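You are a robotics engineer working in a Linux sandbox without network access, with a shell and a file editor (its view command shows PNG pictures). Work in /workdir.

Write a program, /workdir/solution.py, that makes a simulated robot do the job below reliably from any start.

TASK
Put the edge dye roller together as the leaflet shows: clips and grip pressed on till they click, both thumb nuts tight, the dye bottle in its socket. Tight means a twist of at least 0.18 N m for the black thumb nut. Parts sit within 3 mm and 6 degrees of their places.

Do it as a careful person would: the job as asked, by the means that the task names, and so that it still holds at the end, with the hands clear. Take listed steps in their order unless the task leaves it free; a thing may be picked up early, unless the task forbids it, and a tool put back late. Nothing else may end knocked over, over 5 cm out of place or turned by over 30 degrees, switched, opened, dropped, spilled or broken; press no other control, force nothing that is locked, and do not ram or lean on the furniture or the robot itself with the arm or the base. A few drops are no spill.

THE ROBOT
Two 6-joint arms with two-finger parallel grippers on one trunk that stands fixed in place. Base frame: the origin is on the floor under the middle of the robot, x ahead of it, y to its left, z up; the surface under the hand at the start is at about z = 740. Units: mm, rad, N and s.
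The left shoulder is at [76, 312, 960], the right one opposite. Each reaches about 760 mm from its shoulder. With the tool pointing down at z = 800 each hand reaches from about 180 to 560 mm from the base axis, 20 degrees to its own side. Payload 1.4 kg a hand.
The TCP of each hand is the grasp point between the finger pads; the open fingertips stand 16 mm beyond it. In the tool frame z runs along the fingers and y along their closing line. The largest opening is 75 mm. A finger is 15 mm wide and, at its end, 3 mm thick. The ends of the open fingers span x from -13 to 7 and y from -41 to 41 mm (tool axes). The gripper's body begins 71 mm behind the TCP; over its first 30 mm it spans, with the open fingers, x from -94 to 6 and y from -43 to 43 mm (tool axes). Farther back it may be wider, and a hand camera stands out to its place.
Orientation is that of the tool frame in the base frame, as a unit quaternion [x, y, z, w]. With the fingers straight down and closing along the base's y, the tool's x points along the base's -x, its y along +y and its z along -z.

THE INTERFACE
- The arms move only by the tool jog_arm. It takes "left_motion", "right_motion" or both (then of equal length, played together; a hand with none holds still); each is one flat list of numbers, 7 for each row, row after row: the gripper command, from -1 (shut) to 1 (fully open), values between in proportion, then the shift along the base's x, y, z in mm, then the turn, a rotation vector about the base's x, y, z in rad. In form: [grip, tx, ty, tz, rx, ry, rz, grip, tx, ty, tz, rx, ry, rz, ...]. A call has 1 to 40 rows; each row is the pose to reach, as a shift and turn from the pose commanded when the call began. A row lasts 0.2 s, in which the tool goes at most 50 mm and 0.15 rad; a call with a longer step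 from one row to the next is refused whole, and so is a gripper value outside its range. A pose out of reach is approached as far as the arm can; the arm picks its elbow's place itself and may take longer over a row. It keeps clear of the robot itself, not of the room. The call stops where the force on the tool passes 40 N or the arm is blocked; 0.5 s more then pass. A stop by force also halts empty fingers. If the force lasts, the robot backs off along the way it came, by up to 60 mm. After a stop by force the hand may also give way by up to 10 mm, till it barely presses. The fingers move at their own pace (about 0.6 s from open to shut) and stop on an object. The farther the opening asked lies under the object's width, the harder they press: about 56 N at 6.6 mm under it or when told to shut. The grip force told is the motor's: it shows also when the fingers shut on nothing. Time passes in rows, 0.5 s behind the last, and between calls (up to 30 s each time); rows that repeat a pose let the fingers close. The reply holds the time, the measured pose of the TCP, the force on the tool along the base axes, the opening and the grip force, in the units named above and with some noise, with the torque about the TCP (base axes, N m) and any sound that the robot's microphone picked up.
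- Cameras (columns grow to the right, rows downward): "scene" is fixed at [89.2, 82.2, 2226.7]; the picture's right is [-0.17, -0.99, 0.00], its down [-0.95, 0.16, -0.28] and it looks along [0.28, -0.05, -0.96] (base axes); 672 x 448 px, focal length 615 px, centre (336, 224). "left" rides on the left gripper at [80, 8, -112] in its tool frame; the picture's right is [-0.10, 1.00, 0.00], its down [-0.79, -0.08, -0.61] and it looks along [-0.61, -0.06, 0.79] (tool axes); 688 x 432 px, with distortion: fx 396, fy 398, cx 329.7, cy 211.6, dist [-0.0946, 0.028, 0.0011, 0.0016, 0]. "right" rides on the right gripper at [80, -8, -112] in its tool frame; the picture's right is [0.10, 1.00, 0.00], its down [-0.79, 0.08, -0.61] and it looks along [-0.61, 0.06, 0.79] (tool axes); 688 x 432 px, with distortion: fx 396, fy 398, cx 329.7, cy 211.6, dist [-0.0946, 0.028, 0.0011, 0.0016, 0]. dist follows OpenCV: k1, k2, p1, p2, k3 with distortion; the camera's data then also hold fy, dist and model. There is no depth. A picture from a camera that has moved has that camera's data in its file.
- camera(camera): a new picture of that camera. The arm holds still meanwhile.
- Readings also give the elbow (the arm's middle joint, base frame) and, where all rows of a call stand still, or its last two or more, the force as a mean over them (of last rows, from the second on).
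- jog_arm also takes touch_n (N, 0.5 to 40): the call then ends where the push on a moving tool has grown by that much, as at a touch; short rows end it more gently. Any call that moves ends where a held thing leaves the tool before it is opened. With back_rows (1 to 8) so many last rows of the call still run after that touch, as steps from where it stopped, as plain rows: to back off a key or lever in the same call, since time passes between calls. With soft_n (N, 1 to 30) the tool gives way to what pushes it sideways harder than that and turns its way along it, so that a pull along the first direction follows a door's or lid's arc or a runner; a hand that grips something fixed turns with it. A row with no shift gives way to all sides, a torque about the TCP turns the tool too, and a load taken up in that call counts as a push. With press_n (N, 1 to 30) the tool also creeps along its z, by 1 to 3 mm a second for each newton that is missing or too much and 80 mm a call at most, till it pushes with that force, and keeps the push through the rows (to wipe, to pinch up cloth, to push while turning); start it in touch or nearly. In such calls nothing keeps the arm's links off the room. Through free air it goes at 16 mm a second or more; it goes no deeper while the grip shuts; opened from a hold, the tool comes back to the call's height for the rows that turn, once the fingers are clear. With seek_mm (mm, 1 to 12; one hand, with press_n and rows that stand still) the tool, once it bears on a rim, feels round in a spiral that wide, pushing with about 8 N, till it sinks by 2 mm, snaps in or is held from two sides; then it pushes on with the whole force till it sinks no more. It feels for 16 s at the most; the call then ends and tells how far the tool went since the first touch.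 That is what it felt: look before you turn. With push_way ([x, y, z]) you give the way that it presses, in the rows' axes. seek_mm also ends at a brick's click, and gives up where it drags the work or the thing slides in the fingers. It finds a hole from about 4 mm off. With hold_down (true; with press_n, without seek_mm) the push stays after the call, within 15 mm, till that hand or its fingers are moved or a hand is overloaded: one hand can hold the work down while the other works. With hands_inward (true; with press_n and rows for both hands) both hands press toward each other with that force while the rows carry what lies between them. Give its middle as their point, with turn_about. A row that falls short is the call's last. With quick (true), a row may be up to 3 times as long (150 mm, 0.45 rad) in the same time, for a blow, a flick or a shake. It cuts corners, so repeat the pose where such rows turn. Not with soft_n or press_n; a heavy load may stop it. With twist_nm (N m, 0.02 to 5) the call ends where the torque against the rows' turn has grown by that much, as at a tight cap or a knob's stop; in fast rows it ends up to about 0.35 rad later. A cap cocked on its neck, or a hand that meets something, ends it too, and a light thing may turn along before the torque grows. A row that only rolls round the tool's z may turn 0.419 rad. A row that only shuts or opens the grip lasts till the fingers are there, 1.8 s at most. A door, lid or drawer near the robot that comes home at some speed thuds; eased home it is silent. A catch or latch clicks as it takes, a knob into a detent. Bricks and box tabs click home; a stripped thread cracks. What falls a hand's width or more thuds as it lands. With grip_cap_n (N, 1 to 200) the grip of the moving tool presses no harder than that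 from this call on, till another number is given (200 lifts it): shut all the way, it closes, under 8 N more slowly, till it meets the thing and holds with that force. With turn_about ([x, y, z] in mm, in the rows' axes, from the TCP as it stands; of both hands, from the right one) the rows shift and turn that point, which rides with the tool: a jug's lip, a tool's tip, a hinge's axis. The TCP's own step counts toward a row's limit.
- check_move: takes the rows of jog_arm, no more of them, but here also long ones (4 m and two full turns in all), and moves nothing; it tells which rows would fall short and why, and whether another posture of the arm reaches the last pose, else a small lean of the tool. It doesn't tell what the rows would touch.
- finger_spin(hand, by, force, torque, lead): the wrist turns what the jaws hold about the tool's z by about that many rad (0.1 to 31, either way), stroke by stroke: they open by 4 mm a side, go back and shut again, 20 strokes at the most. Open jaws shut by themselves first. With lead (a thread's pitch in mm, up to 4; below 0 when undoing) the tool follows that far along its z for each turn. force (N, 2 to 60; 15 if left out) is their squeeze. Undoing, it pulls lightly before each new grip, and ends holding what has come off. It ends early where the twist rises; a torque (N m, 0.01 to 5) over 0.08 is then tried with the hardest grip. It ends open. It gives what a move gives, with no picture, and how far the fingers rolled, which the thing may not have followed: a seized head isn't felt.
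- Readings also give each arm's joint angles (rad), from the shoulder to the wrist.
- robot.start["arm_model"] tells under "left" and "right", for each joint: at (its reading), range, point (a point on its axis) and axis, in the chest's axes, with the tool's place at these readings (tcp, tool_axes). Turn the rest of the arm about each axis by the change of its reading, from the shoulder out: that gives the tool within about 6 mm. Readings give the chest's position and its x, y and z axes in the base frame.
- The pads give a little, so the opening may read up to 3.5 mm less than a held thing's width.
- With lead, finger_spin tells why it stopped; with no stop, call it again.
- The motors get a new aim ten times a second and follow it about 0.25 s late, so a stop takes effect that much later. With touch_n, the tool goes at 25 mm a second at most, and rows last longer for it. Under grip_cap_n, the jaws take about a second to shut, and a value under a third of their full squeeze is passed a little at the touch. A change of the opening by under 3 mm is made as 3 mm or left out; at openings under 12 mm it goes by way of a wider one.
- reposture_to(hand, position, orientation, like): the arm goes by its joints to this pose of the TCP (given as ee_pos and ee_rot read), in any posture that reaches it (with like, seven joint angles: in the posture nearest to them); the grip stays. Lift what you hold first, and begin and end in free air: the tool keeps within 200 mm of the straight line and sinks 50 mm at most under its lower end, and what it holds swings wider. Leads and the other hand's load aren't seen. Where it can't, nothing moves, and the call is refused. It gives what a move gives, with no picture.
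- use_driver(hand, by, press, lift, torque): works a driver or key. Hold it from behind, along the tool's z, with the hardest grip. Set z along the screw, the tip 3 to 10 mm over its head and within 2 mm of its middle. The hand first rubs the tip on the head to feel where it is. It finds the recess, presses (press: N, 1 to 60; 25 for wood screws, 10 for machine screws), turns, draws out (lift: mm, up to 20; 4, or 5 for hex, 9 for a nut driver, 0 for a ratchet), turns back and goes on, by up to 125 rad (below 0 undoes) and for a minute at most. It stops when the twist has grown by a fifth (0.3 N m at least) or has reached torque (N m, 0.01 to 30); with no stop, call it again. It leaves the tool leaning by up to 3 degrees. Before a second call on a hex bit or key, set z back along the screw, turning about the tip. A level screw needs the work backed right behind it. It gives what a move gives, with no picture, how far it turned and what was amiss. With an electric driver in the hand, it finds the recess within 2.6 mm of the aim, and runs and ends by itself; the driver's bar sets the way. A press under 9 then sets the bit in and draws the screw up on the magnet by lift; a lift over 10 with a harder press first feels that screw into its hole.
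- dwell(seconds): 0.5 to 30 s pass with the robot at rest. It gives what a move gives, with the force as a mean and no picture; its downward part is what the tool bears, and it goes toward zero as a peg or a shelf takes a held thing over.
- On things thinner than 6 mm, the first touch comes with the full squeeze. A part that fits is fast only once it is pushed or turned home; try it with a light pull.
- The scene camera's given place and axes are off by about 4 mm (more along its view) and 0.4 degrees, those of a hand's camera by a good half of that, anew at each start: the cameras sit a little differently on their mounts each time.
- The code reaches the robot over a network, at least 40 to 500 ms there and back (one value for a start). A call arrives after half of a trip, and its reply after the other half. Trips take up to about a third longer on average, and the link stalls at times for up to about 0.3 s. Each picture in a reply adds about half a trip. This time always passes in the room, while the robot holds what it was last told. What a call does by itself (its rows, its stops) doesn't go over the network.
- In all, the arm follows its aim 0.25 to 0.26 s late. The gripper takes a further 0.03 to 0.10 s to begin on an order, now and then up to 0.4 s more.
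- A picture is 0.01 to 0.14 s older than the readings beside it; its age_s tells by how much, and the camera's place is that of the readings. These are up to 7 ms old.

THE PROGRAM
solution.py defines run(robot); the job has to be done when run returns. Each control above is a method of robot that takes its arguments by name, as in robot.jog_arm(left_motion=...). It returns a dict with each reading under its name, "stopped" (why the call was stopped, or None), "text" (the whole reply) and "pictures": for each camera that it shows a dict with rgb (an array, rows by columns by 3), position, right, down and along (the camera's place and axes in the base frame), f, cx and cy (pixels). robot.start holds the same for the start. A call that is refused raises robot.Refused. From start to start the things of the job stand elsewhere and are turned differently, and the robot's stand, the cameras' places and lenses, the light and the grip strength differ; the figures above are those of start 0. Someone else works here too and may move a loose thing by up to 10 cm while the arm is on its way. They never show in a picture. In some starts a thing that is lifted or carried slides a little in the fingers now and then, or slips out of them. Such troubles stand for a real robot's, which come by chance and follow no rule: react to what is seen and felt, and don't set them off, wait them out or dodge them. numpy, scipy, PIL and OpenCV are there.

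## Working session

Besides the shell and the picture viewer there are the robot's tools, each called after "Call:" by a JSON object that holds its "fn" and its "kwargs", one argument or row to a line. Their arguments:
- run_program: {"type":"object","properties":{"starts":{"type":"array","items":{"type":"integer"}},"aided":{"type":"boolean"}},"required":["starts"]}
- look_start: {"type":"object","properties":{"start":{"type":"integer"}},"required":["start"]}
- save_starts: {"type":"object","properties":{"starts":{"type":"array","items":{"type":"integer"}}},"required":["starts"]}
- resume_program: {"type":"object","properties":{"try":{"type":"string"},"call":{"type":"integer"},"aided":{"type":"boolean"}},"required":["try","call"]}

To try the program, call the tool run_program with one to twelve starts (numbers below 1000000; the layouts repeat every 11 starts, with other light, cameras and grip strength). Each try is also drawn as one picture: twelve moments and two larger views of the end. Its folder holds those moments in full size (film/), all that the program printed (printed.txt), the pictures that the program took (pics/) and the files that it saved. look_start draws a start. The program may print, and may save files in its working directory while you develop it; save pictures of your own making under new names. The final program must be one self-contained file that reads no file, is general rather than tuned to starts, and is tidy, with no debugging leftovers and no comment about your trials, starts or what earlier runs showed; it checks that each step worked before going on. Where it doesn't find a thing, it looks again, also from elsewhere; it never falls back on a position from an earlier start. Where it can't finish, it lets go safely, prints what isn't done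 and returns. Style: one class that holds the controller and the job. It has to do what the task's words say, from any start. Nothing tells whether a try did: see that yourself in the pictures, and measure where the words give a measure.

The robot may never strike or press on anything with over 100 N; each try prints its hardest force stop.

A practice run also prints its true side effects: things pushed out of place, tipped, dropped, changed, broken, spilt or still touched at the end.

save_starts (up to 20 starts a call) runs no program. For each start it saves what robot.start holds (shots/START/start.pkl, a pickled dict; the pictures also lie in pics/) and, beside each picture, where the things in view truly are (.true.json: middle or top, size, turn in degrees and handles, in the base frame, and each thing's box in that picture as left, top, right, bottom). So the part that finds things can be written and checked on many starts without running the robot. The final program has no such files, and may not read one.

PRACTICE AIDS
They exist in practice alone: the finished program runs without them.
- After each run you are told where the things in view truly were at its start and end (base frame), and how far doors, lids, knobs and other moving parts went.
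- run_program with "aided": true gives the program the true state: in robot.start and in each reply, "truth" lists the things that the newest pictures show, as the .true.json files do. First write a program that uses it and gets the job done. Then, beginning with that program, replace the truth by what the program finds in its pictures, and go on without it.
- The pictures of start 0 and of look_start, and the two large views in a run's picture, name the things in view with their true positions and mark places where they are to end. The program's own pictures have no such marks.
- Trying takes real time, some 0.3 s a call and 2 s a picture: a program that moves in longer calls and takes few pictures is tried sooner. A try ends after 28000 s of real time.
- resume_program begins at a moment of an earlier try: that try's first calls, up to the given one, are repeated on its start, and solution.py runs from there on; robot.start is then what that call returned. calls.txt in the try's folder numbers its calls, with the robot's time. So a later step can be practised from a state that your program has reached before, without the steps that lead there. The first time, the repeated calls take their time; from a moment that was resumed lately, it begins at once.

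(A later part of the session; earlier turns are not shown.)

```bash
cd /workdir; sed -n 520,1060p src/e_job.py
```

```text
        sort, maps = thing.sort, self.maps(thing, without)
        grasps = grasps_of(sort)
        if thing.arm:
            grasps = grasps + [Record(pose=inv(thing.pose), pinch=Record(width=thing.arm.width), spot=sort.middle, cost=0)]
        start, spin, skew = self.first_grasps(thing, grasps, maps)
        goals = [shifted(self.seat_pose(sort, seat), sort.drop * Z)]
        (fit,), (end_spin,) = self.best_spins(sort, grasps, goals, maps, RELEASE_GAP, 46, -sort.way * (sort.entry + 6))
        total = np.where((skew > 0) | aside, np.inf, start + fit)
        a, g = np.unravel_index(total.argmin(), total.shape)
        goal, cost = goals[0] @ sort.spins[end_spin[a, g]], total[a, g]
        spots = self.free_spots(thing, maps) if cost > 14 else ()
        if len(spots):
            goals = [resting(sort, R, spot) for spot in spots for R in stances(sort, 30, fallen=False)]
            take, spins = self.best_spins(sort, grasps, goals, maps, PICK_GAP, 8)
            leans = round(360 / LEAN_STEP)
            tips = (0, -1, 1, -2, 2) if sort in LOOSE or sort is GRIP else (0,)
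            index = np.arange(len(grasps))
            like = np.array([np.where(index < len(sort.grasps), index // leans * leans + (index + k) % leans, index)
                             for k in tips])
            put = take[:, :, like] + 0.7 * np.square(tips)[:, None]
            to_go = fit
            for _ in range(3):
                onward = put.min(axis=2) + 10 + np.minimum((take + to_go).min(axis=(1, 2)), 1000)[:, None, None]
                to_go = np.minimum(fit, onward.min(axis=0))
            if (start + onward).min() < min(cost, np.inf if aside else 1000):
                n, a, g = np.unravel_index((start + onward).argmin(), onward.shape)
                other = like[put[n, a, :, g].argmin(), g]
                goal = goals[n] @ sort.spins[spins[n, a, other]] @ grasps[other].pose @ inv(grasps[g].pose)
                goal, cost, seat = shifted(goal, Z * (TABLE - lowest(sort.form, goal))), (start + onward).min(), None
        if not np.isfinite(cost):
            return None
        return Record(thing=thing, arm=self.arms[a], grasp=grasps[g], spin=sort.spins[spin[a, g]],
                      skew=SKEWS[skew[a, g]], goal=goal, end_spin=sort.spins[end_spin[a, g]], seat=seat, cost=cost)

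    def hosts(self, sort, seat):
        """The fitted parts that are to take a part."""
        return [t for t in self.known(sort.host) if t.seat is not None and (len(sort.seats) == 1 or t.seat == seat)]

    def seat_pose(self, sort, seat):
        """Where a part is to go, given how far ahead or back the parts that take it have come to sit."""
        offsets = [misplacement(host.sort, host.pose, self.base.pose @ host.sort.seats[host.seat])[:3]
                   @ self.base.pose[:3, 0] for host in self.hosts(sort, seat)]
        return self.base.pose @ shifted(sort.seats[seat], X * np.mean(offsets or 0))

    def off_seat(self, thing, seat):
        """The twist from a part's seat to where it is."""
        return misplacement(thing.sort, self.pose_of(thing), self.seat_pose(thing.sort, seat))

    def before_seat(self, thing, seat):
        """How far a part is before a seat, and its shift to the side of the way in, in the base's axes."""
        off = self.off_seat(thing, seat)[:3] @ self.base.pose[:3, :3]
        height = -off @ thing.sort.way
        return height, off + height * thing.sort.way

    def is_at(self, thing, seat, within):
        height, aside = self.before_seat(thing, seat)
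        return norm(aside) < 6 and -5 < height < within

    def way_in(self, sort):
        return self.base.pose[:3, :3] @ sort.way

    # ------------------------------------------------------------ taking and letting go

    def stand_off(self, arm, pose, back=45):
        """Goes to where the camera overlooks what a hand at that pose would reach."""
        self.travel(arm, self.raised(arm, shifted(pose, 10 * Z - back * pose[:3, 2])))

    def over(self, thing, tool):
        """The tool pose, moved up along its pads till the fingertips clear a part."""
        top = carry(thing.pose, thing.sort.form.corners)[:, 2].max()
        height = np.clip(top - carry(tool, FINGER_SKIN)[:, 2].min() + 5, 8, 45)
        return shifted(tool, height * unit(Z - tool[2, 1] * tool[:3, 1]))

    def lose(self, thing, why):
        """Gives a part up as missing, and keeps the poses where it most likely is."""
        sort, hints = thing.sort, [self.pose_of(thing)]
        if thing.arm:
            thing.arm.load = None
            places = [thing.origin] + [self.seat_pose(sort, seat) for seat in range(len(sort.seats))]
            hints = ([pose for pose in places if norm((pose - hints[0])[:2, 3]) < 30]
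                     + [resting(sort, hints[0][:3, :3], np.r_[carry(hints[0], sort.middle)[:2], TABLE])])
        if thing.seat is None or sort is NUT:
            self.hints[sort.name] = hints
            self.forget(thing)
        raise RuntimeError(f'the {sort.name} {why}')

    def expect(self, arm, thing, least):
        self.look(arm, thing)
        if (thing.agreement or 0) < least:
            self.lose(thing, 'is not where it was')

    def close_in(self, arm, thing, grasp, width):
        """Brings the open fingers to a pose, given in a standing part's frame, round a width of it."""
        arm.asked = WIDEST
        self.stand_off(arm, self.over(thing, thing.pose @ grasp))
        self.loosen(thing, doubt(1.5, 0.3, 0.5, 1.5))
        self.expect(arm, thing, SEEN)
        arm.asked = min(width + 2 * PICK_GAP, WIDEST)
        self.travel(arm, self.over(thing, thing.pose @ grasp))
        self.settle(arm, self.over(thing, thing.pose @ grasp), within=1.5)
        self.expect(arm, thing, GONE)
        self.creep(arm, thing.pose @ grasp)
        for _ in range(3):
            self.look(arm, thing)
            if norm(gap(self.tool(arm), thing.pose @ grasp) * (1, 1, 1, 40, 40, 40)) < 1.7:
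                break
            self.settle(arm, thing.pose @ grasp)

    def slide_doubt(self, thing, slide, twist):
        """The covariance of a held part's pose after it may have slid between the pads."""
        carried = lever(thing.pose[:3, 3] - (0, 0, 9))
        sizes = np.r_[slide, 0.2 + slide / 20, slide, rad((0.3 + twist / 12, twist, 0.3 + twist / 12))]
        return carried @ np.diag(sizes ** 2) @ carried.T

    def take_hold(self, arm, thing, pinch):
        """Shuts the fingers, which squares the part to the pads as far as the opening shows it."""
        pose, thing.origin = inv(self.tool(arm)) @ thing.pose, thing.pose
        point, axis = carry(pose, pinch.point), pose[:3, :3] @ pinch.axis
        squaring = rotvec(swing(axis, Y * np.sign(axis[1])))
        self.open_to(arm, 0)
        if not max(pinch.width - 4.5, 0.5) < arm.opening < pinch.width + 2 + 16 * norm(squaring):
            self.lose(thing, 'was missed')
        unsure = squaring * (0.5 if arm.opening > pinch.width + 0.3 else 0.1)
        R = rot(squaring - unsure) @ pose[:3, :3]
        thing.pose, thing.arm, thing.best = frame(point * (1, 0, 1) - R @ pinch.point, R), arm, 0.0
        arm.load, arm.width = thing, arm.opening
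        unsure = lever(-R @ pinch.point) @ np.r_[ORIGIN, unsure]
        self.tie(thing, self.riding(None, None), self.slide_doubt(thing, 1 + norm(unsure[3:]) * 8, 2.0)
                 + doubt(0.3, 0.3, 0.5, 0.5) + np.outer(unsure, unsure))

    def check_hold(self, thing, *wanted, slide=1.0):
        """Measures a held part, and what lies beyond it; searches wider if it shows worse than it did."""
        self.loosen(thing, self.slide_doubt(thing, slide, 1.5 * slide))
        view = self.look(thing.arm, thing, *wanted)
        if (thing.agreement or 0) < max(SEEN, thing.best - 0.13):
            self.loosen(thing, self.slide_doubt(thing, 5, 12))
            self.measure(view, thing)
        thing.best = max(thing.best - 0.04, thing.agreement or 0)

    def draw_out(self, thing):
        """Takes a held part straight out of the seat that it is at, or else straight up."""
        sort = thing.sort
        at_seat = any(self.is_at(thing, seat, sort.entry + 4) for seat in range(len(sort.seats)))
        self.creep(thing.arm, shifted(self.tool(thing.arm), 22 * (-self.way_in(sort) if at_seat else Z)))

    def pick(self, move):
        thing = move.thing
        thing.pose = thing.pose @ move.spin
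        self.close_in(move.arm, thing, move.grasp.pose @ move.skew, move.grasp.pinch.width + 6 * norm(rotvec(move.skew)))
        self.take_hold(move.arm, thing, move.grasp.pinch)
        self.draw_out(thing)
        self.check_hold(thing)

    def unload(self, thing):
        """Counts a held part as standing where it is."""
        arm = thing.arm
        rows = self.riding(self.pose_of(thing), arm) + self.relative(arm, thing)
        thing.pose, thing.arm, arm.load = self.pose_of(thing), None, None
        self.tie(thing, rows, doubt(0.8, 0.8, 1.2, 1.2))

    def let_go(self, arm, thing):
        """Takes the push off, opens the fingers and draws them away from a part."""
        if thing.arm:
            self.unload(thing)
        tool = self.tool(arm)
        self.send(arm, line_to(arm.aim, arm.read, 15))
        self.open_to(arm, arm.opening + 1 + 2 * RELEASE_GAP)
        self.creep(arm, within_reach(arm.shoulder, self.over(thing, tool)))
        self.stand_off(arm, self.planned(arm), 35)
        self.open_to(arm, WIDEST)

    def touch_down(self, thing):
        """Lowers a held part till it bears on something, and leaves it there to be found anew."""
        arm = thing.arm
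        for _ in range(30):
            before = self.tool(arm)[2, 3]
            self.creep(arm, shifted(self.planned(arm), -6 * Z), pace=2)
            if self.tool(arm)[2, 3] - self.planned(arm)[2, 3] > 3.5 and before - self.tool(arm)[2, 3] < 3:
                break
        self.let_go(arm, thing)
        self.hints[thing.sort.name] = [thing.pose]
        self.forget(thing)

    def set_down(self, thing, goal):
        arm = thing.arm
        self.travel(arm, self.raised(arm, shifted(goal @ inv(thing.pose), 20 * Z)))
        self.check_hold(thing, slide=2)
        self.settle(arm, shifted(goal @ inv(thing.pose), 8 * Z), within=2)
        self.touch_down(thing)

    def put_aside(self, thing):
        """Brings a part, held or not, to a free place on the table."""
        if thing.arm:
            self.draw_out(thing)
            self.check_hold(thing, slide=3)
        move = self.plan(thing, 0, aside=True)
        if not thing.arm:
            if move is None:
                raise RuntimeError(f'the {thing.sort.name} cannot be reached')
            self.pick(move)
        self.set_down(thing, move.goal if move else thing.origin)

    def back_off(self):
        """Frees the empty hands after a mishap, and lifts them clear."""
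        for arm in self.arms:
            if not arm.load and not arm.parked:
                if arm.asked < arm.opening - 0.5:
                    self.open_to(arm, arm.opening + 2 * PICK_GAP)
                self.rise(arm, 35)

    # ------------------------------------------------------------ fitting
    # The cameras bring a part to within a millimetre or two of its way in; the rest is done by touch.

    def entering(self, move, height, aside=ORIGIN, twist=0.0):
        """The tool pose that holds a part at some height before its seat."""
        sort = move.thing.sort
        return (self.seat_pose(sort, move.seat) @ frame(aside - height * sort.way, turn(sort.way, twist))
                @ move.end_spin @ inv(move.thing.pose))

    def check_aim(self, move, slide):
        self.check_hold(move.thing, self.base, *self.hosts(move.thing.sort, move.seat), slide=slide)

    def line_up(self, move):
        """Brings a held part just before its way in."""
        thing, arm = move.thing, move.arm
        self.check_aim(move, slide=2)
        home = shifted(self.entering(move, thing.sort.stop + thing.sort.drop), 2.5 * Z)
        if self.room(arm, home) < -0.02 or not clearance(self.maps(), home[None], skin(arm.opening))[0]:
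            raise RuntimeError(f'the {thing.sort.name} lies badly in the fingers')
        for _ in range(3):
            self.settle(arm, self.entering(move, thing.sort.entry + 6), within=1.1)
            self.check_aim(move, slide=0.3)
            if norm(np.r_[self.before_seat(thing, move.seat)[1], self.off_seat(thing, move.seat)[3:] * 40]) < 1.5:
                break
        self.note('lined up', thing, move.seat)

    def lower(self, move, aside):
        """Lets a part in by short steps till it bears on something; gives the height at which it does."""
        push = 0.4 * self.way_in(move.thing.sort)
        height = self.before_seat(move.thing, move.seat)[0]
        for _ in range(8):
            self.creep(move.arm, self.entering(move, height - 5, aside), pace=1.5, push=push)
            before, height = height, self.before_seat(move.thing, move.seat)[0]
            self.note('lower', move.thing, move.seat)
            if height > before - 1.5 or height < -5:
                break
        return height

    def peck(self, move, level, aim, twist, force):
        """Lifts a part off the rim that it rests on, shifts it and bears down again."""
        way, aside = self.way_in(move.thing.sort), self.before_seat(move.thing, move.seat)[1]
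        self.rock_through(move.arm, (self.entering(move, level + 1.5, aside), ORIGIN, 3),
                          (self.entering(move, level + 1.5, aim, twist), ORIGIN, 3),
                          (self.entering(move, level, aim, twist), 0.4 * way, 3),
                          (self.entering(move, level - 0.5, aim, twist), force * way, 4))
        self.note('peck', move.thing, move.seat, aim.round(1), float(force))

    def is_caught(self, move, level):
        """Whether a part, moved to and fro under a light push, is held from both sides."""
        sort, ends = move.thing.sort, []
        aside = self.before_seat(move.thing, move.seat)[1] * (0, 1, 1)
        for side in SIDES:
            self.rock_through(move.arm, (self.entering(move, level, aside + 6 * side * X), 0.8 * self.way_in(sort), 7))
            ends.append(self.before_seat(move.thing, move.seat)[1][0])
        self.rock_through(move.arm, (self.entering(move, level, aside + np.mean(ends) * X), 0.8 * self.way_in(sort), 4))
        self.note('wiggle', move.thing, move.seat, np.round(ends, 1), float(ends[1] - ends[0]))
        return ends[1] - ends[0] < 2 * sort.slack[0] + 4

    def feel_in(self, move):
        """Lets a lined-up part in; where it lands on a rim, tries the likeliest places round about."""
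        thing, sort = move.thing, move.thing.sort
        across = np.array([X, np.cross(sort.way, X)])
        takes = np.exp(-0.5 * np.square((PECKS[:, None] - PECKS) / sort.slack).sum(axis=2))
        odds = np.exp(-0.5 * np.square(norm(PECKS, axis=1) / 1.7))
        level, drift = np.inf, ORIGIN
        for step in range(15):
            height, aside = self.before_seat(thing, move.seat)
            if height < level - 1.3:
                level = self.lower(move, aside * (step > 0))
                if level < sort.stop + sort.drop + 5 and (sort not in (TROUGH, CLIP, NUT) or self.is_caught(move, level)):
                    here = self.entering(move, *self.before_seat(thing, move.seat))
                    self.rock_through(move.arm, (here, 3 * self.way_in(sort), 6), (here, 0.5 * self.way_in(sort), 4))
                    self.note('in', thing, move.seat, step)
                    return True
                continue
            level = min(level, height)
            odds *= 1 - 0.9 * takes[norm(PECKS - across @ aside, axis=1).argmin()]
            aim = PECKS[(takes @ odds).argmax()] @ across
            self.peck(move, level, aim - drift, 0.5 * (step % 3 - 1), 3.5 if level < sort.entry - 5 else 2)
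            drift = np.clip(drift + 0.4 * (self.before_seat(thing, move.seat)[1] - aim), -3, 3)
        return False

    def slide(self, arm, length):
        """Shifts what the fingers hold along the base's y, pushing harder while it lags."""
        way, force = self.base.pose[:3, 1], 0.0
        goal = shifted(self.tool(arm), way * length)
        for _ in range(9):
            self.rock_through(arm, (goal, way * force, 4), (goal, way * force, 2), (goal, ORIGIN, 3))
            left = (goal - self.tool(arm))[:3, 3] @ way
            self.note('slide', None, 0, float(length), float(force), float(left))
            if abs(left) < 0.7:
                break
            force = np.clip(force * (force * left > 0) + 0.3 * left + 0.2 * np.sign(left), -7, 7)

    def press(self, move):
        """Pushes a part on, harder each time; tells whether it was heard to snap."""
        thing, arm = move.thing, move.arm
        self.check_aim(move, slide=1)
        aside = self.before_seat(thing, move.seat)[1]
        if abs(aside[1]) > 1:
            self.slide(arm, -aside[1])
        for force in thing.sort.press:
            here, push = self.tool(arm), force * self.way_in(thing.sort)
            self.rock_through(arm, (here, push, 9), (here, push, 3), (here, ORIGIN, 5))
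            self.note('press', thing, move.seat, force)
            if any(sound in words for words in self.heard for sound in ('snap', 'click')):
                return True
        return False

    def insert(self, move):
        thing, sort = move.thing, move.thing.sort
        self.travel(move.arm, self.raised(move.arm, self.entering(move, sort.entry + 12)))
        for _ in range(3):
            self.line_up(move)
            self.heard = []
            if self.feel_in(move) and (not sort.press or self.press(move)):
                return
            self.draw_out(thing)
        raise RuntimeError(f'the {sort.name} does not go in')

    def count_in(self, thing, seat):
        """Takes a part as fitted; it and those before it may have come to lie anywhere within their play."""
        thing.seat, self.setbacks = seat, 0
        for each in self.things:
            if each.seat is not None:
                sort, due = each.sort, self.base.pose @ each.sort.seats[each.seat]
                each.pose = nudged(each.pose, -misplacement(sort, each.pose, due) * (1, 1, sort is not NUT, 1, 1, 1))
                self.tie(each, self.riding(each.pose, self.base), sort.play)

    def sits(self, view, thing, seat):
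        """Whether a picture shows a part in its seat as well as anywhere near it; if so, it counts as fitted."""
        sort = thing.sort
        free = self.measure(view, thing) or 0
        height = np.clip(self.before_seat(thing, seat)[0], 0, sort.stop)
        pose = shifted(nudged(thing.pose, -self.off_seat(thing, seat)), -height * self.way_in(sort))
        rows = self.riding(pose, self.base) - self.riding(pose, view.arm)
        fit = align(view.picture, self.camera_of(view.arm), sort.form, pose, sort.play + rows @ self.spread @ rows.T,
                    self.around(view.arm, thing), self.rng)
        self.note('released', thing, seat, f'{free:.2f}', f'{fit.agreement:.2f}' if fit else None, fit and misplacement(sort, fit.pose, pose)[:3].round(1))
        if not fit or fit.agreement < max(SEEN - 0.05, free - 0.05):
            return False
        off = np.abs(misplacement(sort, fit.pose, pose)[:3])
        if (off > (2.5, 6 if sort is WIPER else 2.8, 3.5 if sort is NUT else 1.5)).any():
            return False
        self.count_in(thing, seat)
        self.measure(view, thing)
        thing.due = 'tighten' if sort is NUT else 'centre' if sort is WIPER and off[1] > 1.2 else None
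        return True

    def centre(self, thing):
        """Sees that a fitted part lies midway between the cheeks, and slides it there if it doesn't."""
        sideways = np.diag(np.square(np.r_[2.5 * Y, ORIGIN]))
        for attempt in range(3):
            self.loosen(thing, sideways)
            self.go_and_look(carry(thing.pose, thing.sort.middle), self.base, thing, away=210)
            off = self.before_seat(thing, thing.seat)[1][1]
            self.note('centre', thing, thing.seat, thing.agreement)
            if (thing.agreement or 0) > SEEN and abs(off) < 1.2 + 0.5 * attempt:
                thing.due = None
                return self.count_in(thing, thing.seat)
            move = self.plan(thing, thing.seat)
            if move is None:
                break
            thing.pose = thing.pose @ move.spin
            self.close_in(move.arm, thing, move.grasp.pose, move.grasp.pinch.width)
            self.open_to(move.arm, 0)
            for _ in range(3):
                self.loosen(thing, sideways)
                self.look(move.arm, self.base, thing)
                off = self.before_seat(thing, thing.seat)[1][1]
                self.note('centring', thing, thing.seat, thing.agreement)
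                if abs(off) < 0.7:
                    break
                self.slide(move.arm, -off)
                thing.pose = shifted(thing.pose, -off * self.base.pose[:3, 1])
            self.let_go(move.arm, thing)
        raise RuntimeError(f'the {thing.sort.name} is not in the middle')

    # ------------------------------------------------------------ the nuts

    def best_stroke(self, nut):
        """The arm and grasp that allow a long and easy turn of a nut, with that turn's first angle and its length."""
        grasps = [g for g in grasps_of(NUT) if g.pinch is NUT.pinches[0]]
        costs = self.grasp_costs(NUT, grasps, [self.seat_pose(NUT, nut.seat)], self.maps(nut), RELEASE_GAP + 1, 8)[0]
        best = (np.inf,)
        for count in range(2, 14):
            worst = np.max([np.roll(costs, k, axis=2) for k in range(count + 1)], axis=0)
            best = min(best, (worst.min() - 6 * np.log(count), *np.unravel_index(worst.argmin(), worst.shape), count))
        if not np.isfinite(best[0]):
            raise RuntimeError('the nut cannot be turned')
        _, a, g, first, count = best
        return self.arms[a], grasps[g], first * 15, count * 15

    def holds_twist(self, arm):
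        """Whether the nut in the fingers stands a twist well over what counts as tight."""
        here, twist = self.tool(arm), np.r_[-Z, -600 * Z]
        self.rock_through(arm, (here, twist, 4), (here, twist, 3))
        self.note('twist', None, 0, arm.torque, arm.opening)
        return arm.torque[2] > 0.34

    def tighten(self, nut):
        """Screws a nut down, stroke by stroke, till it stands a firm twist."""
        arm, grasp, first, sweep = self.best_stroke(nut)
        self.note('strokes', nut, nut.seat, arm.name, first, sweep, angle(grasp.pose[:3, 2], -Z))
        nut.pose = frame(nut.pose[:3, 3], self.base.pose[:3, :3] @ turn(Z, first))
        self.close_in(arm, nut, grasp.pose, grasp.pinch.width)
        angles, turned = np.r_[0, sweep * eased(rad(sweep) * 300, 42)], 0.0
        for stroke in range(3600 // sweep):
            upright = frame(nut.pose[:3, 3], self.base.pose[:3, :3])
            path = [upright @ frame(R=turn(Z, first - a)) @ grasp.pose for a in angles]
            free = self.open_to(arm, 0, [self.command_for(arm, pose, -Z) for pose in path[1:]], twist_nm=0.3)
            if abs(arm.opening - grasp.pinch.width) > 4:
                self.lose(nut, 'has come off its stud')
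            done = int(np.argmin([distance(self.tool(arm), pose) for pose in path]))
            turned += angles[done]
            self.note('stroke', nut, nut.seat, stroke, free, float(turned), arm.torque, arm.force, gap(self.tool(arm), path[done])[:3].round(1))
            if (not free or arm.torque[2] > 0.25) and self.holds_twist(arm):
                break
            nut.pose = shifted(nut.pose, -Z * np.clip(self.before_seat(nut, nut.seat)[0], 0, angles[done] / 360))
            self.open_to(arm, grasp.pinch.width + 2 * RELEASE_GAP + 2,
                         [self.command_for(arm, pose) for pose in path[done::-1]])
            if stroke % 4 == 0:
                self.loosen(nut, doubt(0.2, 0.7, 0.3, 0))
                self.look(arm, self.base, nut)
        else:
            self.lose(nut, 'does not get tight')
        self.let_go(arm, nut)
        self.loosen(nut, doubt(0.3, 1.5, 0.5, 0))
        self.look(arm, self.base, nut)
        self.note('tight', nut, nut.seat, float(turned), nut.agreement)
        if turned < 4 * 360 and self.before_seat(nut, nut.seat)[0] > 4:
            raise RuntimeError('the nut binds above its seat')
        nut.due = None

    # ------------------------------------------------------------ the order of the work

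    def make_room(self, thing, seat):
        """Puts aside a loose part that keeps the hands from another one."""
        ends = (thing.pose, self.seat_pose(thing.sort, seat))
        others = [(min(norm((other.pose - end)[:3, 3]) for end in ends), other)
                  for sort in LOOSE for other in self.loose(sort) if other is not thing]
        for away, other in sorted(others, key=lambda pair: pair[0]):
            if away < 250 and self.plan(thing, seat, without=other):
                return self.put_aside(other)
        self.lose(thing, 'cannot be brought to its place')

    def install(self, sort):
        """Brings a part of a sort to a free seat, or to the table where it has to be taken another way."""
        taken = {thing.seat for thing in self.known(sort)}
        pairs = [(thing, seat) for thing in self.loose(sort) for seat in range(len(sort.seats)) if seat not in taken]
        for thing, seat in pairs:
            if not sort.press and self.is_at(thing, seat, sort.stop + 4):
                view = self.go_and_look(carry(thing.pose, sort.middle), self.base, away=210, side=1, but=thing)
                if self.sits(view, thing, seat):
                    return
        moves = [move for move in (self.plan(*pair) for pair in pairs) if move]
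        if not moves:
            return self.make_room(*pairs[0])
        move = min(moves, key=lambda m: m.cost)
        thing = move.thing
        self.pick(move)
        if move.seat is None:
            return self.set_down(thing, move.goal)
        self.insert(move)
        self.unload(thing)
        if sort.press:
            self.count_in(thing, move.seat)
        if sort is GRIP:
            self.known(ROLLER)[0].due = 'centre'
        self.let_go(move.arm, thing)
        if not sort.press and not self.sits(self.look(move.arm, self.base, but=thing), thing, move.seat):
            raise RuntimeError(f'the {sort.name} does not seem to sit')

    def lies_on_base(self, thing):
        corners = carry(inv(self.base.pose) @ thing.pose, thing.sort.form.corners)
        return thing.seat is None and (np.abs(corners[:, :2]) < (82, 102)).all(axis=1).any()

    def next_chore(self):
        """What the state of the work calls for first, as words, a method and its subject; None when all is done."""
        for arm in self.arms:
            if arm.load:
                return f'put the {arm.load.sort.name} down', self.put_aside, arm.load
        for sort in FIXTURES + LOOSE + STEPS:
            if len(self.known(sort)) < max(1, len(sort.seats)):
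                return f'find the {sort.name}', self.find, sort
        for thing in self.things:
            if thing.due:
                return f'{thing.due} the {thing.sort.name}', getattr(self, thing.due), thing
        to_fit = [sort for sort in STEPS if self.loose(sort)]
        for sort in to_fit[1:]:
            for thing in filter(self.lies_on_base, self.known(sort)):
                return f'take the {sort.name} off the base', self.put_aside, thing
        return (f'fit the {to_fit[0].name}', self.install, to_fit[0]) if to_fit else None

    def work(self):
        """Does chore after chore, and takes each up anew after a mishap, till all is done or one won't succeed."""
        effort = Counter()
        while (chore := self.next_chore()) and effort[chore[0]] < PATIENCE:
            words, method, subject = chore
            self.note(words, None, 0)
            effort[words] += 1
            try:
                method(subject)
            except (RuntimeError, self.robot.Refused) as mishap:
                print(f'While trying to {words}: {mishap}.')
                self.note('MISHAP', None, 0, mishap)
                effort[words] += 5 if method == self.find else 1
                self.setbacks += 1
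                self.back_off()
        if chore:
            left = [sort.name for sort in STEPS
                    if sum(t.seat is not None and not t.due for t in self.known(sort)) < len(sort.seats)]
            print(f'Could not {chore[0]}. Not done: {", ".join(left)}.')
        self.stand_clear()

    def stand_clear(self):
        for arm in sorted(self.arms, key=lambda each: each.load is None):
            try:
                if arm.load:
                    self.touch_down(arm.load)
                self.park(arm)
            except (RuntimeError, self.robot.Refused) as mishap:
                print(f'While clearing the hands: {mishap}.')


def run(robot):
    Job(robot).work()
```

```bash
cd /workdir; cat dev/wrap.py dev/sim.py dev/env.py dev/ed.py dev/ov.py dev/mv.py; cat tmp/t6.py; cat tmp/t9.py; cat solution.py
```

```text
"""dev wrapper: logging, snapshots, resume"""
exec(open('/workdir/dev/env.py').read())
import io,copy,traceback
KINDS={k.name:k for k in FIXTURES+STEPS}
class P(pickle.Pickler):
    def persistent_id(s,o):
        if isinstance(o,Record) and hasattr(o,'spins') and KINDS.get(o.name) is o: return o.name
class U(pickle.Unpickler):
    def persistent_load(s,n): return KINDS[n]
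def dumps(o):
    b=io.BytesIO(); P(b).dump(o); return b.getvalue()
def loads(b): return U(io.BytesIO(b)).load()
class Spy:
    def __init__(s,r,n=0): s.r=r; s.n=n; s.start=r.start; s.Refused=r.Refused; s.clock=r.start.get('clock',0); s.truth=r.start.get('truth'); s.job=None
    def __getattr__(s,name):
        def f(**k):
            if s.job is not None: s.job.snapshot()
            s.n+=1; r=getattr(s.r,name)(**k); s.clock=r.get('clock',s.clock); s.truth=r.get('truth',s.truth)
            if name=='camera' and s.job is not None:
                p=r['pictures'][k['camera']]; pickle.dump((dict(p,rgb=cv2.imencode('.png',p['rgb'],[cv2.IMWRITE_PNG_COMPRESSION,1])[1]),k['camera']),open(f'st/p{s.n}.pkl','wb'))
            if name!='camera':
                x=[l for l in r['text'].split('\n') if l and not l.startswith(('left_','right_','chest','clock','left joints','right joints','stops so far'))]
                if x: s.job.log('   !!',' / '.join(x)[:330])
                pickle.dump((s.n,name,k,{a:b for a,b in r.items() if a not in('pictures','truth')}),s.job.mvf); s.job.mvf.flush()
            return r
        return f
SKIP=('robot','logf','mvf','overview','reply','t0')
def fmt(v,d=1): return '('+' '.join(f'{x:.{d}f}' for x in np.ravel(v))+')'
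def tw(t): return fmt(t[:3])+fmt(np.degrees(t[3:]))
def pf(M): return fmt(M[:3,3])+fmt(Rotation.from_matrix(M[:3,:3]).as_euler('ZYX',degrees=True))
class Dev(Job):
    def __init__(s,robot,state=None,n=0):
        s.logf=open('log.txt','w'); s.mvf=open('mv.pkl','wb'); os.makedirs('st',exist_ok=True); s.t0=time.process_time(); s.line=[]
        spy=Spy(robot,n)
        if state is None: Job.__init__(s,spy)
        else:
            s.__dict__.update(loads(open(state,'rb').read())); s.robot=spy; s.overview=None; s.line=[]
        spy.job=s
    def log(s,*a):
        s.flush(); print(f'[{s.robot.n} {s.robot.clock:.0f}s]',*a,file=s.logf,flush=True)
    def flush(s):
        if s.line: l=s.line; s.line=[]; print('      ',' '.join(l),file=s.logf,flush=True)
    def snapshot(s):
        open(f'st/{s.robot.n}.pkl','wb').write(dumps({k:v for k,v in s.__dict__.items() if k not in SKIP}))
    def snap(s,arm):
        v=Job.snap(s,arm); s.flush(); s.line=[f'pic{s.robot.n} {arm.name[0]}']; return v
    def measure(s,view,thing,*k):
        def rel(): return inv(s.tool(view.arm))@s.pose_of(thing)
        a=rel(); r=Job.measure(s,view,thing,*k); d=in_axes(s.tool(view.arm))@gap(rel(),a)
        s.line.append(f'{thing.sort.name[:7]}:{r:.2f}{fmt(d[:3])}{np.degrees(norm(d[3:])):.1f}' if r is not None else f'{thing.sort.name}:-'); return r
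    def recognise(s,view,sort,spot,reach,*k):
        f=Job.recognise(s,view,sort,spot,reach,*k)
        s.log('recognise',sort.name,fmt(spot,0),reach,*((f'{f.score:.2f}',pf(f.fit.pose),'askew'*int(f.own_doubt[2,2]>1)) if f else ())); return f
    def find(s,sort):
        Job.find(s,sort); t=s.known(sort)[-1]; s.log('FOUND',sort.name,pf(t.pose))
    def note(s,what,thing,seat,*x):
        x=[round(v,2) if isinstance(v,float) else v for v in x]
        if thing is None: return s.log(('== ' if not x else '')+what,*x)
        a=thing.arm; s.log(what,thing.sort.name,seat,tw(s.off_seat(thing,seat)),*x,*(('F',fmt(a.force),'lag',fmt(s.tool(a)[:3,3]-s.planned(a)[:3,3])) if a else ()))
    def pick(s,move):
        thing=move.thing; T=thing.pose@move.spin@move.grasp.pose@move.skew; G=move.goal@move.grasp.pose
        s.log('PICK',thing.sort.name,pf(thing.pose),move.arm.name,'seat',move.seat,f'cost {move.cost:.1f} w {move.grasp.pinch.width} skew {fmt(np.degrees(rotvec(move.skew)),0)} z',fmt(T[:3,2],2),'x',fmt(T[:3,0],2),'-> z',fmt(G[:3,2],2),'x',fmt(G[:3,0],2)); Job.pick(s,move)
        s.log('held',f'open {move.arm.opening}','vs plan',tw(gap(thing.pose@move.grasp.pose,np.eye(4))))
    def lose(s,thing,why):
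        s.log('LOST',thing.sort.name,why); Job.lose(s,thing,why)
    def go(s,fn,limit=2400):
        lib.watchdog(limit)
        try: fn()
        except BaseException: s.log(traceback.format_exc()); print(traceback.format_exc()[-700:])
        s.snapshot(); s.log('END cpu',round(time.process_time()-s.t0))
        for a in s.arms: s.log(a.name,'flaws',fmt(np.degrees(a.flaws[:6])))
def restore(run,n):
    """the job as it was after call n of a run (offline)"""
    j=Job.__new__(Job); j.__dict__.update(loads(open(f'/workdir/runs/{run}/st/{n}.pkl','rb').read())); return j
def picture(run,k):
    d=f'/workdir/runs/{run}'
    if os.path.exists(f'{d}/st/p{k}.pkl'):
        p,h=pickle.load(open(f'{d}/st/p{k}.pkl','rb')); p['rgb']=cv2.imdecode(p['rgb'],1); return p,h
    calls=[int(l.split()[0]) for l in open(d+'/calls.txt') if 'camera' in l]
    f=[x for x in sorted(glob.glob(d+'/pics/*.json')) if '/000_' not in x and 'true' not in x][calls.index(k)]; p=json.load(open(f)); p={a:(np.array(b) if isinstance(b,list) else b) for a,b in p.items()}
    p['rgb']=cv2.imread(f[:-5]+'.png')[:,:,::-1].copy(); return p,f[:-5].split('_')[-1]
"""offline kinematic mock with a crude renderer; usage: sim.py START [method]"""
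exec(open('/workdir/dev/wrap.py').read())
BASES={10:(482.5,199),1:(483,-199),8:(533,-50),6:(534,50),0:(533,-50),2:(533,0),3:(533,-50),4:(533,-50),5:(533,-50),7:(583,50),9:(533,50)}
def layout(st):
    f=f'/workdir/dev/layout{st}.pkl'
    if os.path.exists(f): return [[KINDS[n],M] for n,M in pickle.load(open(f,'rb'))]
    T=json.load(open(f'/workdir/shots/{st}/pics/000_scene.true.json'))['things']; W=[[BASE,frame((*BASES[st],740))]]
    for x in T:
        s=NAMES[x['name']]; R=turn(Z,x['yaw']+90)
        if s is WIPER or s is PLATE:
            b=PARTS_BOARD if s is WIPER else ROLLER_REST; q=[p for r,p in b.riders if r is s][0]
            M=frame(np.r_[(x['centre']-R@np.array(q,float))[:2],740],R); W.append([b,M]); W+=[[r,M@frame(p)] for r,p in b.riders]
        if s in LOOSE:
            if x['tilt']>60: R=R@turn(X,90 if x['tilt']<130 else 180)
            W.append([s,resting(s,R,np.r_[x['centre'][:2],x['foot_top_z'][0]])])
    return W
RAYS={}
def render(p,cam,items):
    h,w=p['rgb'].shape[:2]; key=(p['f'],p['cx'])
    if key not in RAYS:
        r=sight(p,np.eye(4),np.stack(np.meshgrid(np.arange(w),np.arange(h)),-1).reshape(-1,2)).reshape(h,w,3); RAYS[key]=r.astype('f')
    rays=RAYS[key]; im=np.tile(np.float32(TONES['table']),(h,w,1)); zb=np.full((h,w),1e9,'f'); eye=cam[:3,3]
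    for form,M in items:
        for so in form.solids:
            C=carry(M,so.corners); px,d=project(p,cam,C)
            if d.min()<4: continue
            lo=np.clip(px.min(0)-8,0,(w,h)).astype(int); hi=np.clip(px.max(0)+9,0,(w,h)).astype(int)
            if (hi-lo).min()<1: continue
            sl=np.s_[lo[1]:hi[1],lo[0]:hi[0]]; L=inv(M)@cam; n=(so.planes[:,:3]@L[:3,:3]).astype('f')
            slope=rays[sl]@n.T+1e-9; t=-(so.planes[:,:3]@L[:3,3]+so.planes[:,3]).astype('f')/slope
            ent=np.where(slope<0,t,0); k=ent.argmax(-1); e=ent.max(-1); hit=(e<np.where(slope>0,t,1e9).min(-1))&(e<zb[sl])&(e>0)
            tone=np.nan_to_num(np.array(TONES[so.tone],float),nan=150); sh=0.75+0.3*(so.planes[:,:3]@M[:3,:3].T)@unit((0.5,0.3,0.8))
            zb[sl][hit]=e[hit]; im[sl][hit]=sh[k[hit],None]*tone
    return np.clip(cv2.GaussianBlur(im,(0,0),0.8)+rng.normal(size=im.shape)*1.5,0,255).astype(np.uint8)
class Sim:
    class Refused(Exception): pass
    def __init__(s,st):
        s.start=pickle.load(open(f'/workdir/shots/{st}/start.pkl','rb')); s.W=layout(st%11); s.st={k:v for k,v in s.start.items() if k!='pictures'}; s.st['text']=''
        s.cmd={h:lib.pose(s.st,h) for h in('left','right')}; s.mount={h:inv(s.cmd[h])@given_camera(s.start['pictures'][h]) for h in s.cmd}
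        s.at=dict(s.cmd); s.held={h:None for h in s.cmd}; s.w={h:75. for h in s.cmd}; s.n=0; s.spin=0
        s.start=dict(s.start,pictures={h:s.camera(h)['pictures'][h] for h in('left','right','scene')})
    def camera(s,camera):
        p=dict(s.start['pictures'][camera]); items=[(k.form,M) for k,M in s.W]
        if camera=='scene': cam=given_camera(p)
        else:
            cam=s.at[camera]@s.mount[camera]; p.update(position=cam[:3,3],right=cam[:3,0],down=cam[:3,1],along=cam[:3,2]); items+=hand_items(s.at[camera],s.w[camera])[1:]
        p['rgb']=render(p,cam,items); s.n+=1; s.st['clock']+=.3
        return {'pictures':{camera:p},'text':'','stopped':None}
    def seated(s,t): return any(norm((s.W[0][1]@q-t[1])[:3,3])<2 for q in t[0].seats)
    def jog_arm(s,left_motion=None,right_motion=None,**k):
        s.n+=1; s.st=dict(s.st,text='',stopped=None)
        for h,m in(('left',left_motion),('right',right_motion)):
            if m is None: continue
            m=np.array(m).reshape(-1,7); assert 0<len(m)<=40 and abs(m[:,0]).max()<=1; M0=prev=s.cmd[h]; s.st['clock']+=len(m)*.2+.8
            for r in m:
                F=nudged(M0,r[1:]); g=gap(F,prev); assert norm(g[:3])<50 and norm(g[3:])<.15,'step'
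                if inverse(lib.SH[h],F)[1]<-.03: print('unreachable row',s.n,h,F[:3,3])
                prev=F; ask=(r[0]+1)*37.5
                if s.held[h] and ask>s.w[h]+1: s.held[h]=None
                if not s.held[h]:
                    if ask<s.w[h]-1:
                        for t in s.W:
                            for q in t[0].pinches:
                                for S in t[0].spins:
                                    L=inv(F)@t[1]@S
                                    if not s.held[h] and abs((L[:3,:3]@q.axis)[1])>.98 and norm(carry(L,q.point)-(0,0,9))<10 and ask<q.width<s.w[h]+1: s.held[h]=(t,inv(F)@t[1]); s.w[h]=q.width-1
                    if not s.held[h]: s.w[h]=ask
                else:
                    t=s.held[h][0]; Jq=jacobian(lib.SH[h],inverse(lib.SH[h],F)[0]); F=nudged(F,-Jq@(Jq[2]*t[0].weight/1000/STIFFNESS)); M=F@s.held[h][1]
                    for seat in t[0].seats:
                        d=(inv(s.W[0][1]@seat)@M)[:3,3]; over=d@t[0].way+(9 if t[0] is NUT and s.spin<40 else 0); s.spin+=t[0] is NUT and norm(d)<12
                        if norm(np.cross(d,t[0].way))<9 and over>0: F=shifted(F,-t[0].way*over)
                    F=shifted(F,Z*max(0,740-lowest(t[0].form,F@s.held[h][1]))); t[1]=F@s.held[h][1]
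            s.cmd[h]=prev; s.at[h]=F; s.st[h+'_ee_pos']=list(F[:3,3]); s.st[h+'_ee_rot']=list(Rotation.from_matrix(F[:3,:3]).as_quat()); s.st[h+'_gripper_width']=s.w[h]
        return s.st
if __name__=='__main__':
    st=int(sys.argv[1]); d=f'/workdir/runs/sim{st}'; os.system(f'rm -rf {d}'); os.makedirs(d); os.chdir(d); sim=Sim(st); sim.n=0
    j=Dev(sim)
    def part(steps):
        for sort in FIXTURES+(BOTTLE,):
            while len(j.known(sort))<max(1,len(sort.seats)): j.find(sort)
        for sort in steps:
            while j.loose(sort): j.install(sort)
    j.go((lambda:part([KINDS[n] for n in sys.argv[2].split(',')])) if len(sys.argv)>2 else j.work,500)
import sys,os; sys.path.insert(0,'/workdir/dev'); os.environ['OPENBLAS_NUM_THREADS']='1'
import lib,pickle,time,json,glob
for _f in sorted(glob.glob('/workdir/src/*.py')): exec(compile(open(_f).read(),_f,'exec'))
np.set_printoptions(precision=2,suppress=True,linewidth=200)
rng=np.random.default_rng(0)
def draw(p,cam,items,scene,sc=2,col=(255,0,255),im=None):
    if im is None: im=cv2.resize(p['rgb'],None,fx=sc,fy=sc,interpolation=cv2.INTER_CUBIC)
    for f,M in items:
        for q in outline(p,cam,f,M,scene).pixels: cv2.circle(im,tuple(((q+.5)*sc*16-8).round().astype(int)),11,col,-1,cv2.LINE_AA,4)
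    return im
def show(ims,out='/workdir/tmp/a.png',cols=2,flip=False):
    ims=[(i[::-1,::-1] if flip else i) for i in ims]
    H=max(i.shape[0] for i in ims);W=max(i.shape[1] for i in ims)
    ims=[np.pad(i,((0,H-i.shape[0]),(0,W-i.shape[1]),(0,0))) for i in ims]
    while len(ims)%cols: ims.append(ims[0]*0)
    cv2.imwrite(out,np.vstack([np.hstack(ims[i:i+cols]) for i in range(0,len(ims),cols)])[:,:,::-1])
NAMES={'dye trough':TROUGH,'small dye bottle':BOTTLE,'bearing cheek':CHEEK,'black wiper bar':WIPER,'brass roller':ROLLER,'steel work plate':PLATE,'blue guide fence':FENCE,'red bearing clip':CLIP,'black turning grip':GRIP,'black thumb nut':NUT,'roller parts board':PARTS_BOARD,'roller rest':ROLLER_REST}
def sub(f,a,b):
    f='/workdir/'+f; s=open(f).read(); assert s.count(a)==1,(f,s.count(a),a); open(f,'w').write(s.replace(a,b))
def J(a,b): sub('src/e_job.py',a,b)
def method(name,new,f='src/e_job.py'):
    import re
    f='/workdir/'+f; s=open(f).read(); m=re.search(r'^( *)def '+name+r'\(',s,re.M); assert m,name
    ind=m.group(1); e=re.search(r'\n\n+(?='+ind+r'[^\s]|\Z)' if not ind else r'\n\n+(?= {0,4}[^\s])|\n*\Z',s[m.start():]); end=m.start()+e.start() if e else len(s)
    open(f,'w').write(s[:m.start()]+new.strip('\n')+s[end:])
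"""ov.py run pic [pic..] : overlay of the belief after each picture (next picture at or after that call); env Z=zoom on thing name, RAW=1 raw, RAW=2 both"""
exec(open('/workdir/dev/wrap.py').read())
ims=[]; run=None; sc=float(os.environ.get('S',1)); Zm=os.environ.get('Z'); RAW=int(os.environ.get('RAW',0))
for a in sys.argv[1:]:
    if not a.isdigit(): run=a; continue
    k=int(a); k=next(i for i in range(k,k+30) if os.path.exists(f'/workdir/runs/{run}/st/p{i}.pkl'))
    p,h=picture(run,k); j=restore(run,k); arm=j.arms[h=='right']; cam=j.camera_of(arm); sc_=j.around(arm)
    for raw in ((0,),(1,),(1,0))[RAW]:
        im=draw(p,cam,sc_[5:],sc_,sc) if not raw else cv2.resize(p['rgb'],None,fx=sc,fy=sc,interpolation=cv2.INTER_CUBIC)
        if Zm:
            pt=j.tool(arm)[:3,3]+j.tool(arm)[:3,2]*14 if Zm=='tcp' else min((carry(j.pose_of(t),t.sort.middle) for t in j.known(KINDS[Zm])),key=lambda c:norm(c-j.tool(arm)[:3,3]))
            u,v=(project(p,cam,pt)[0]*sc).astype(int); W=int(os.environ.get('W',220)); im=np.pad(im,((W,W),(W,W),(0,0)))[max(v,0)+W//4:max(v,0)+2*W-W//4,max(u,0):max(u,0)+2*W]
        im=im[::-1,::-1].copy(); cv2.putText(im,f'{run} {k}',(4,16),0,.5,(255,255,0),1); ims.append(im)
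show(ims,cols=int(os.environ.get('C',2)))
"""mv.py run a b : calls a..b"""
import pickle,sys,numpy as np
np.set_printoptions(precision=2,suppress=True,linewidth=220)
f=open(f'/workdir/runs/{sys.argv[1]}/mv.pkl','rb'); a,b=map(int,sys.argv[2:4])
for _ in range(100000):
    try: n,name,k,r=pickle.load(f)
    except EOFError: break
    if a<=n<=b:
        h='left' if 'left_motion' in k else 'right'; m=np.reshape(k[h+'_motion'],(-1,7))
        print(n,h[0],len(m),m[-1],'pos',r[h+'_ee_pos'],'w',r[h+'_gripper_width'],'gf',r[h+'_gripper_force'],'F',r[h+'_wrist_force'],'T',r[h+'_ft_torque'],r['stopped'] or '')
exec(open('/workdir/dev/sim.py').read().split("if __name__")[0])
for st in map(int,sys.argv[1:]):
    j=Job(Sim(st)); o=f'L{st}'; t0=time.time()
    for s,M in layout(st): j.add(s,M,doubt(1,1,1,1))
    b=j.things[0].pose
    for t in list(j.things):
        if t.sort in LOOSE and j.lies_on_base(t):
            m=j.plan(t,0,aside=True); o+=f' aside {t.sort.name} '+('NONE' if m is None else f'{m.cost:.0f}')
            j.forget(t); j.add(t.sort,resting(t.sort,LEVEL,np.r_[m.goal[:2,3] if m else (330,200),740.]),doubt(1,1,1,1))
    for sort in STEPS:
        for _ in range(len(sort.seats)):
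            o+=f' {sort.name[:3]}:'
            for k in range(4):
                taken={t.seat for t in j.known(sort)}; pairs=[(t,q) for t in j.loose(sort) for q in range(len(sort.seats)) if q not in taken]
                ms=[m for m in (j.plan(*p) for p in pairs) if m]
                if not ms: o+='NONE'; t,seat=pairs[0]; t.pose=j.seat_pose(sort,seat); break
                m=min(ms,key=lambda m:m.cost); t,seat=m.thing,m.seat
                T=m.goal@m.grasp.pose; o+=f'{m.arm.name[0]}{m.cost:.0f}/{angle(T[:3,2],-Z):.0f}'+(f's{fmt(np.degrees(rotvec(m.skew)),0)}' if m.skew is not SKEWS[0] else ''); t.pose=m.goal
                if m.seat is not None: break
                o+='>'; R=min(stances(sort,2,False),key=lambda R:norm(rotvec(nearest_spin(sort,frame(R=R),t.pose)[:3,:3]@t.pose[:3,:3].T))); t.pose=resting(sort,R,np.r_[carry(t.pose,sort.middle)[:2],740])
            t.seat=seat
            if sort is NUT:
                try: a,g,f,sw=j.best_stroke(t); o+=f'[{a.name[0]}{sw}/{angle(g.pose[:3,2],-Z):.0f}]'
                except RuntimeError: o+='[NOSTROKE]'
            if sort is GRIP:
                m=j.plan(j.known(ROLLER)[0],0); o+='[cen '+('NONE' if m is None else f'{m.cost:.0f} {m.seat}')+']'
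    print(o,round(time.time()-t0),flush=True)
exec(open('/workdir/dev/sim.py').read().split("if __name__")[0])
st=5
j=Job(Sim(st))
for s,M in layout(st): j.add(s,M,doubt(1,1,1,1))
t=max(j.known(CLIP),key=lambda t:t.pose[0,3]); maps=j.maps(t)
R=Rotation.random(300000,random_state=1).as_matrix(); R=R[(R[:,2,2]<-.3)&(abs(R[:,2,1])<.75)]
for zt in (7,10):
  P=np.tile(np.eye(4),(len(R),1,1)); P[:,:3,:3]=R; P[:,:3,3]=np.r_[t.pose[:2,3],740+zt]-R@(0.5,0,15)
  for a in j.arms:
    room=j.room(a,P); k=np.flatnonzero(room>0.01); fr=clearance(maps,P[k],skin(0)[2*len(FINGER_SKIN):]); k=k[fr>0]; fr=fr[fr>0]
    tilt=np.degrees(np.arcsin(abs(R[k,2,1]))); print(zt,a.name,(room>.01).sum(),len(k))
    for i in np.argsort(tilt)[:6]: print('   tilt',tilt[i].round(),'room',room[k[i]].round(2),'free',fr[i],'z',R[k[i]][:,2],'x',R[k[i]][:,0],'yaw y',round(heading(R[k[i]][:,1])),'q',inverse(a.shoulder,P[k[i]])[0])
    print('   hist',np.histogram(tilt,np.arange(0,50,5))[0])
st=0
j=Job(Sim(st))
for s,M in layout(st): j.add(s,M,doubt(1,1,1,1))
for sort in STEPS[:4]:
    for k,u in enumerate(j.known(sort)): u.pose=j.seat_pose(sort,k); u.seat=k
t=min(j.known(CLIP),key=lambda t:t.pose[0,3]); G=grasps_of(CLIP)
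c,sp,sk=j.first_grasps(t,G,j.maps(t)); print(pf(t.pose),c.min(1),np.isfinite(c).sum(1),[j.plan(t,q) is not None for q in (0,1)],j.free_spots(t,j.maps(t)))
for a in (0,1): print([(G[g].pinch.width,round(angle(G[g].pose[:3,2],Z)),round(c[a,g])) for g in np.flatnonzero(np.isfinite(c[a]))][:60])
for name,R in (('up',LEVEL),('down',turn(X,180)),('side',turn(X,90))):
    sp=j.free_spots(t,j.maps(t)); tk=j.best_spins(CLIP,G,[resting(CLIP,turn(Z,y)@R,s) for s in sp for y in range(0,360,30)],j.maps(t),PICK_GAP,8)[0].min((0,1))
    print(name,sorted({(G[g].pinch.width,round(angle(G[g].pose[:3,2],Z))) for g in np.flatnonzero(tk<12)}))
exec(open('/workdir/dev/wrap.py').read())
exec(open('/workdir/dev/probe_body.py').read())
def run(robot):
    j=Dev(robot); st=int(os.getcwd().split('start')[-1])
    def part(steps,need):
        for sort in FIXTURES+need:
            while len(j.known(sort))<max(1,len(sort.seats)): j.find(sort)
        for sort in steps:
            while j.loose(sort): j.install(sort)
    if st==11: j.go(lambda:probe_body(j),700)
    elif st in (4,3,5): j.go(lambda:part([PLATE,FENCE,NUT],(BOTTLE,NUT)),1000)
    elif st in (7,9): j.go(lambda:part([NUT,BOTTLE],(BOTTLE,NUT)),1000)
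    else: j.go(lambda:part([CHEEK,ROLLER,CLIP,GRIP],(BOTTLE,CLIP)),1000)
```

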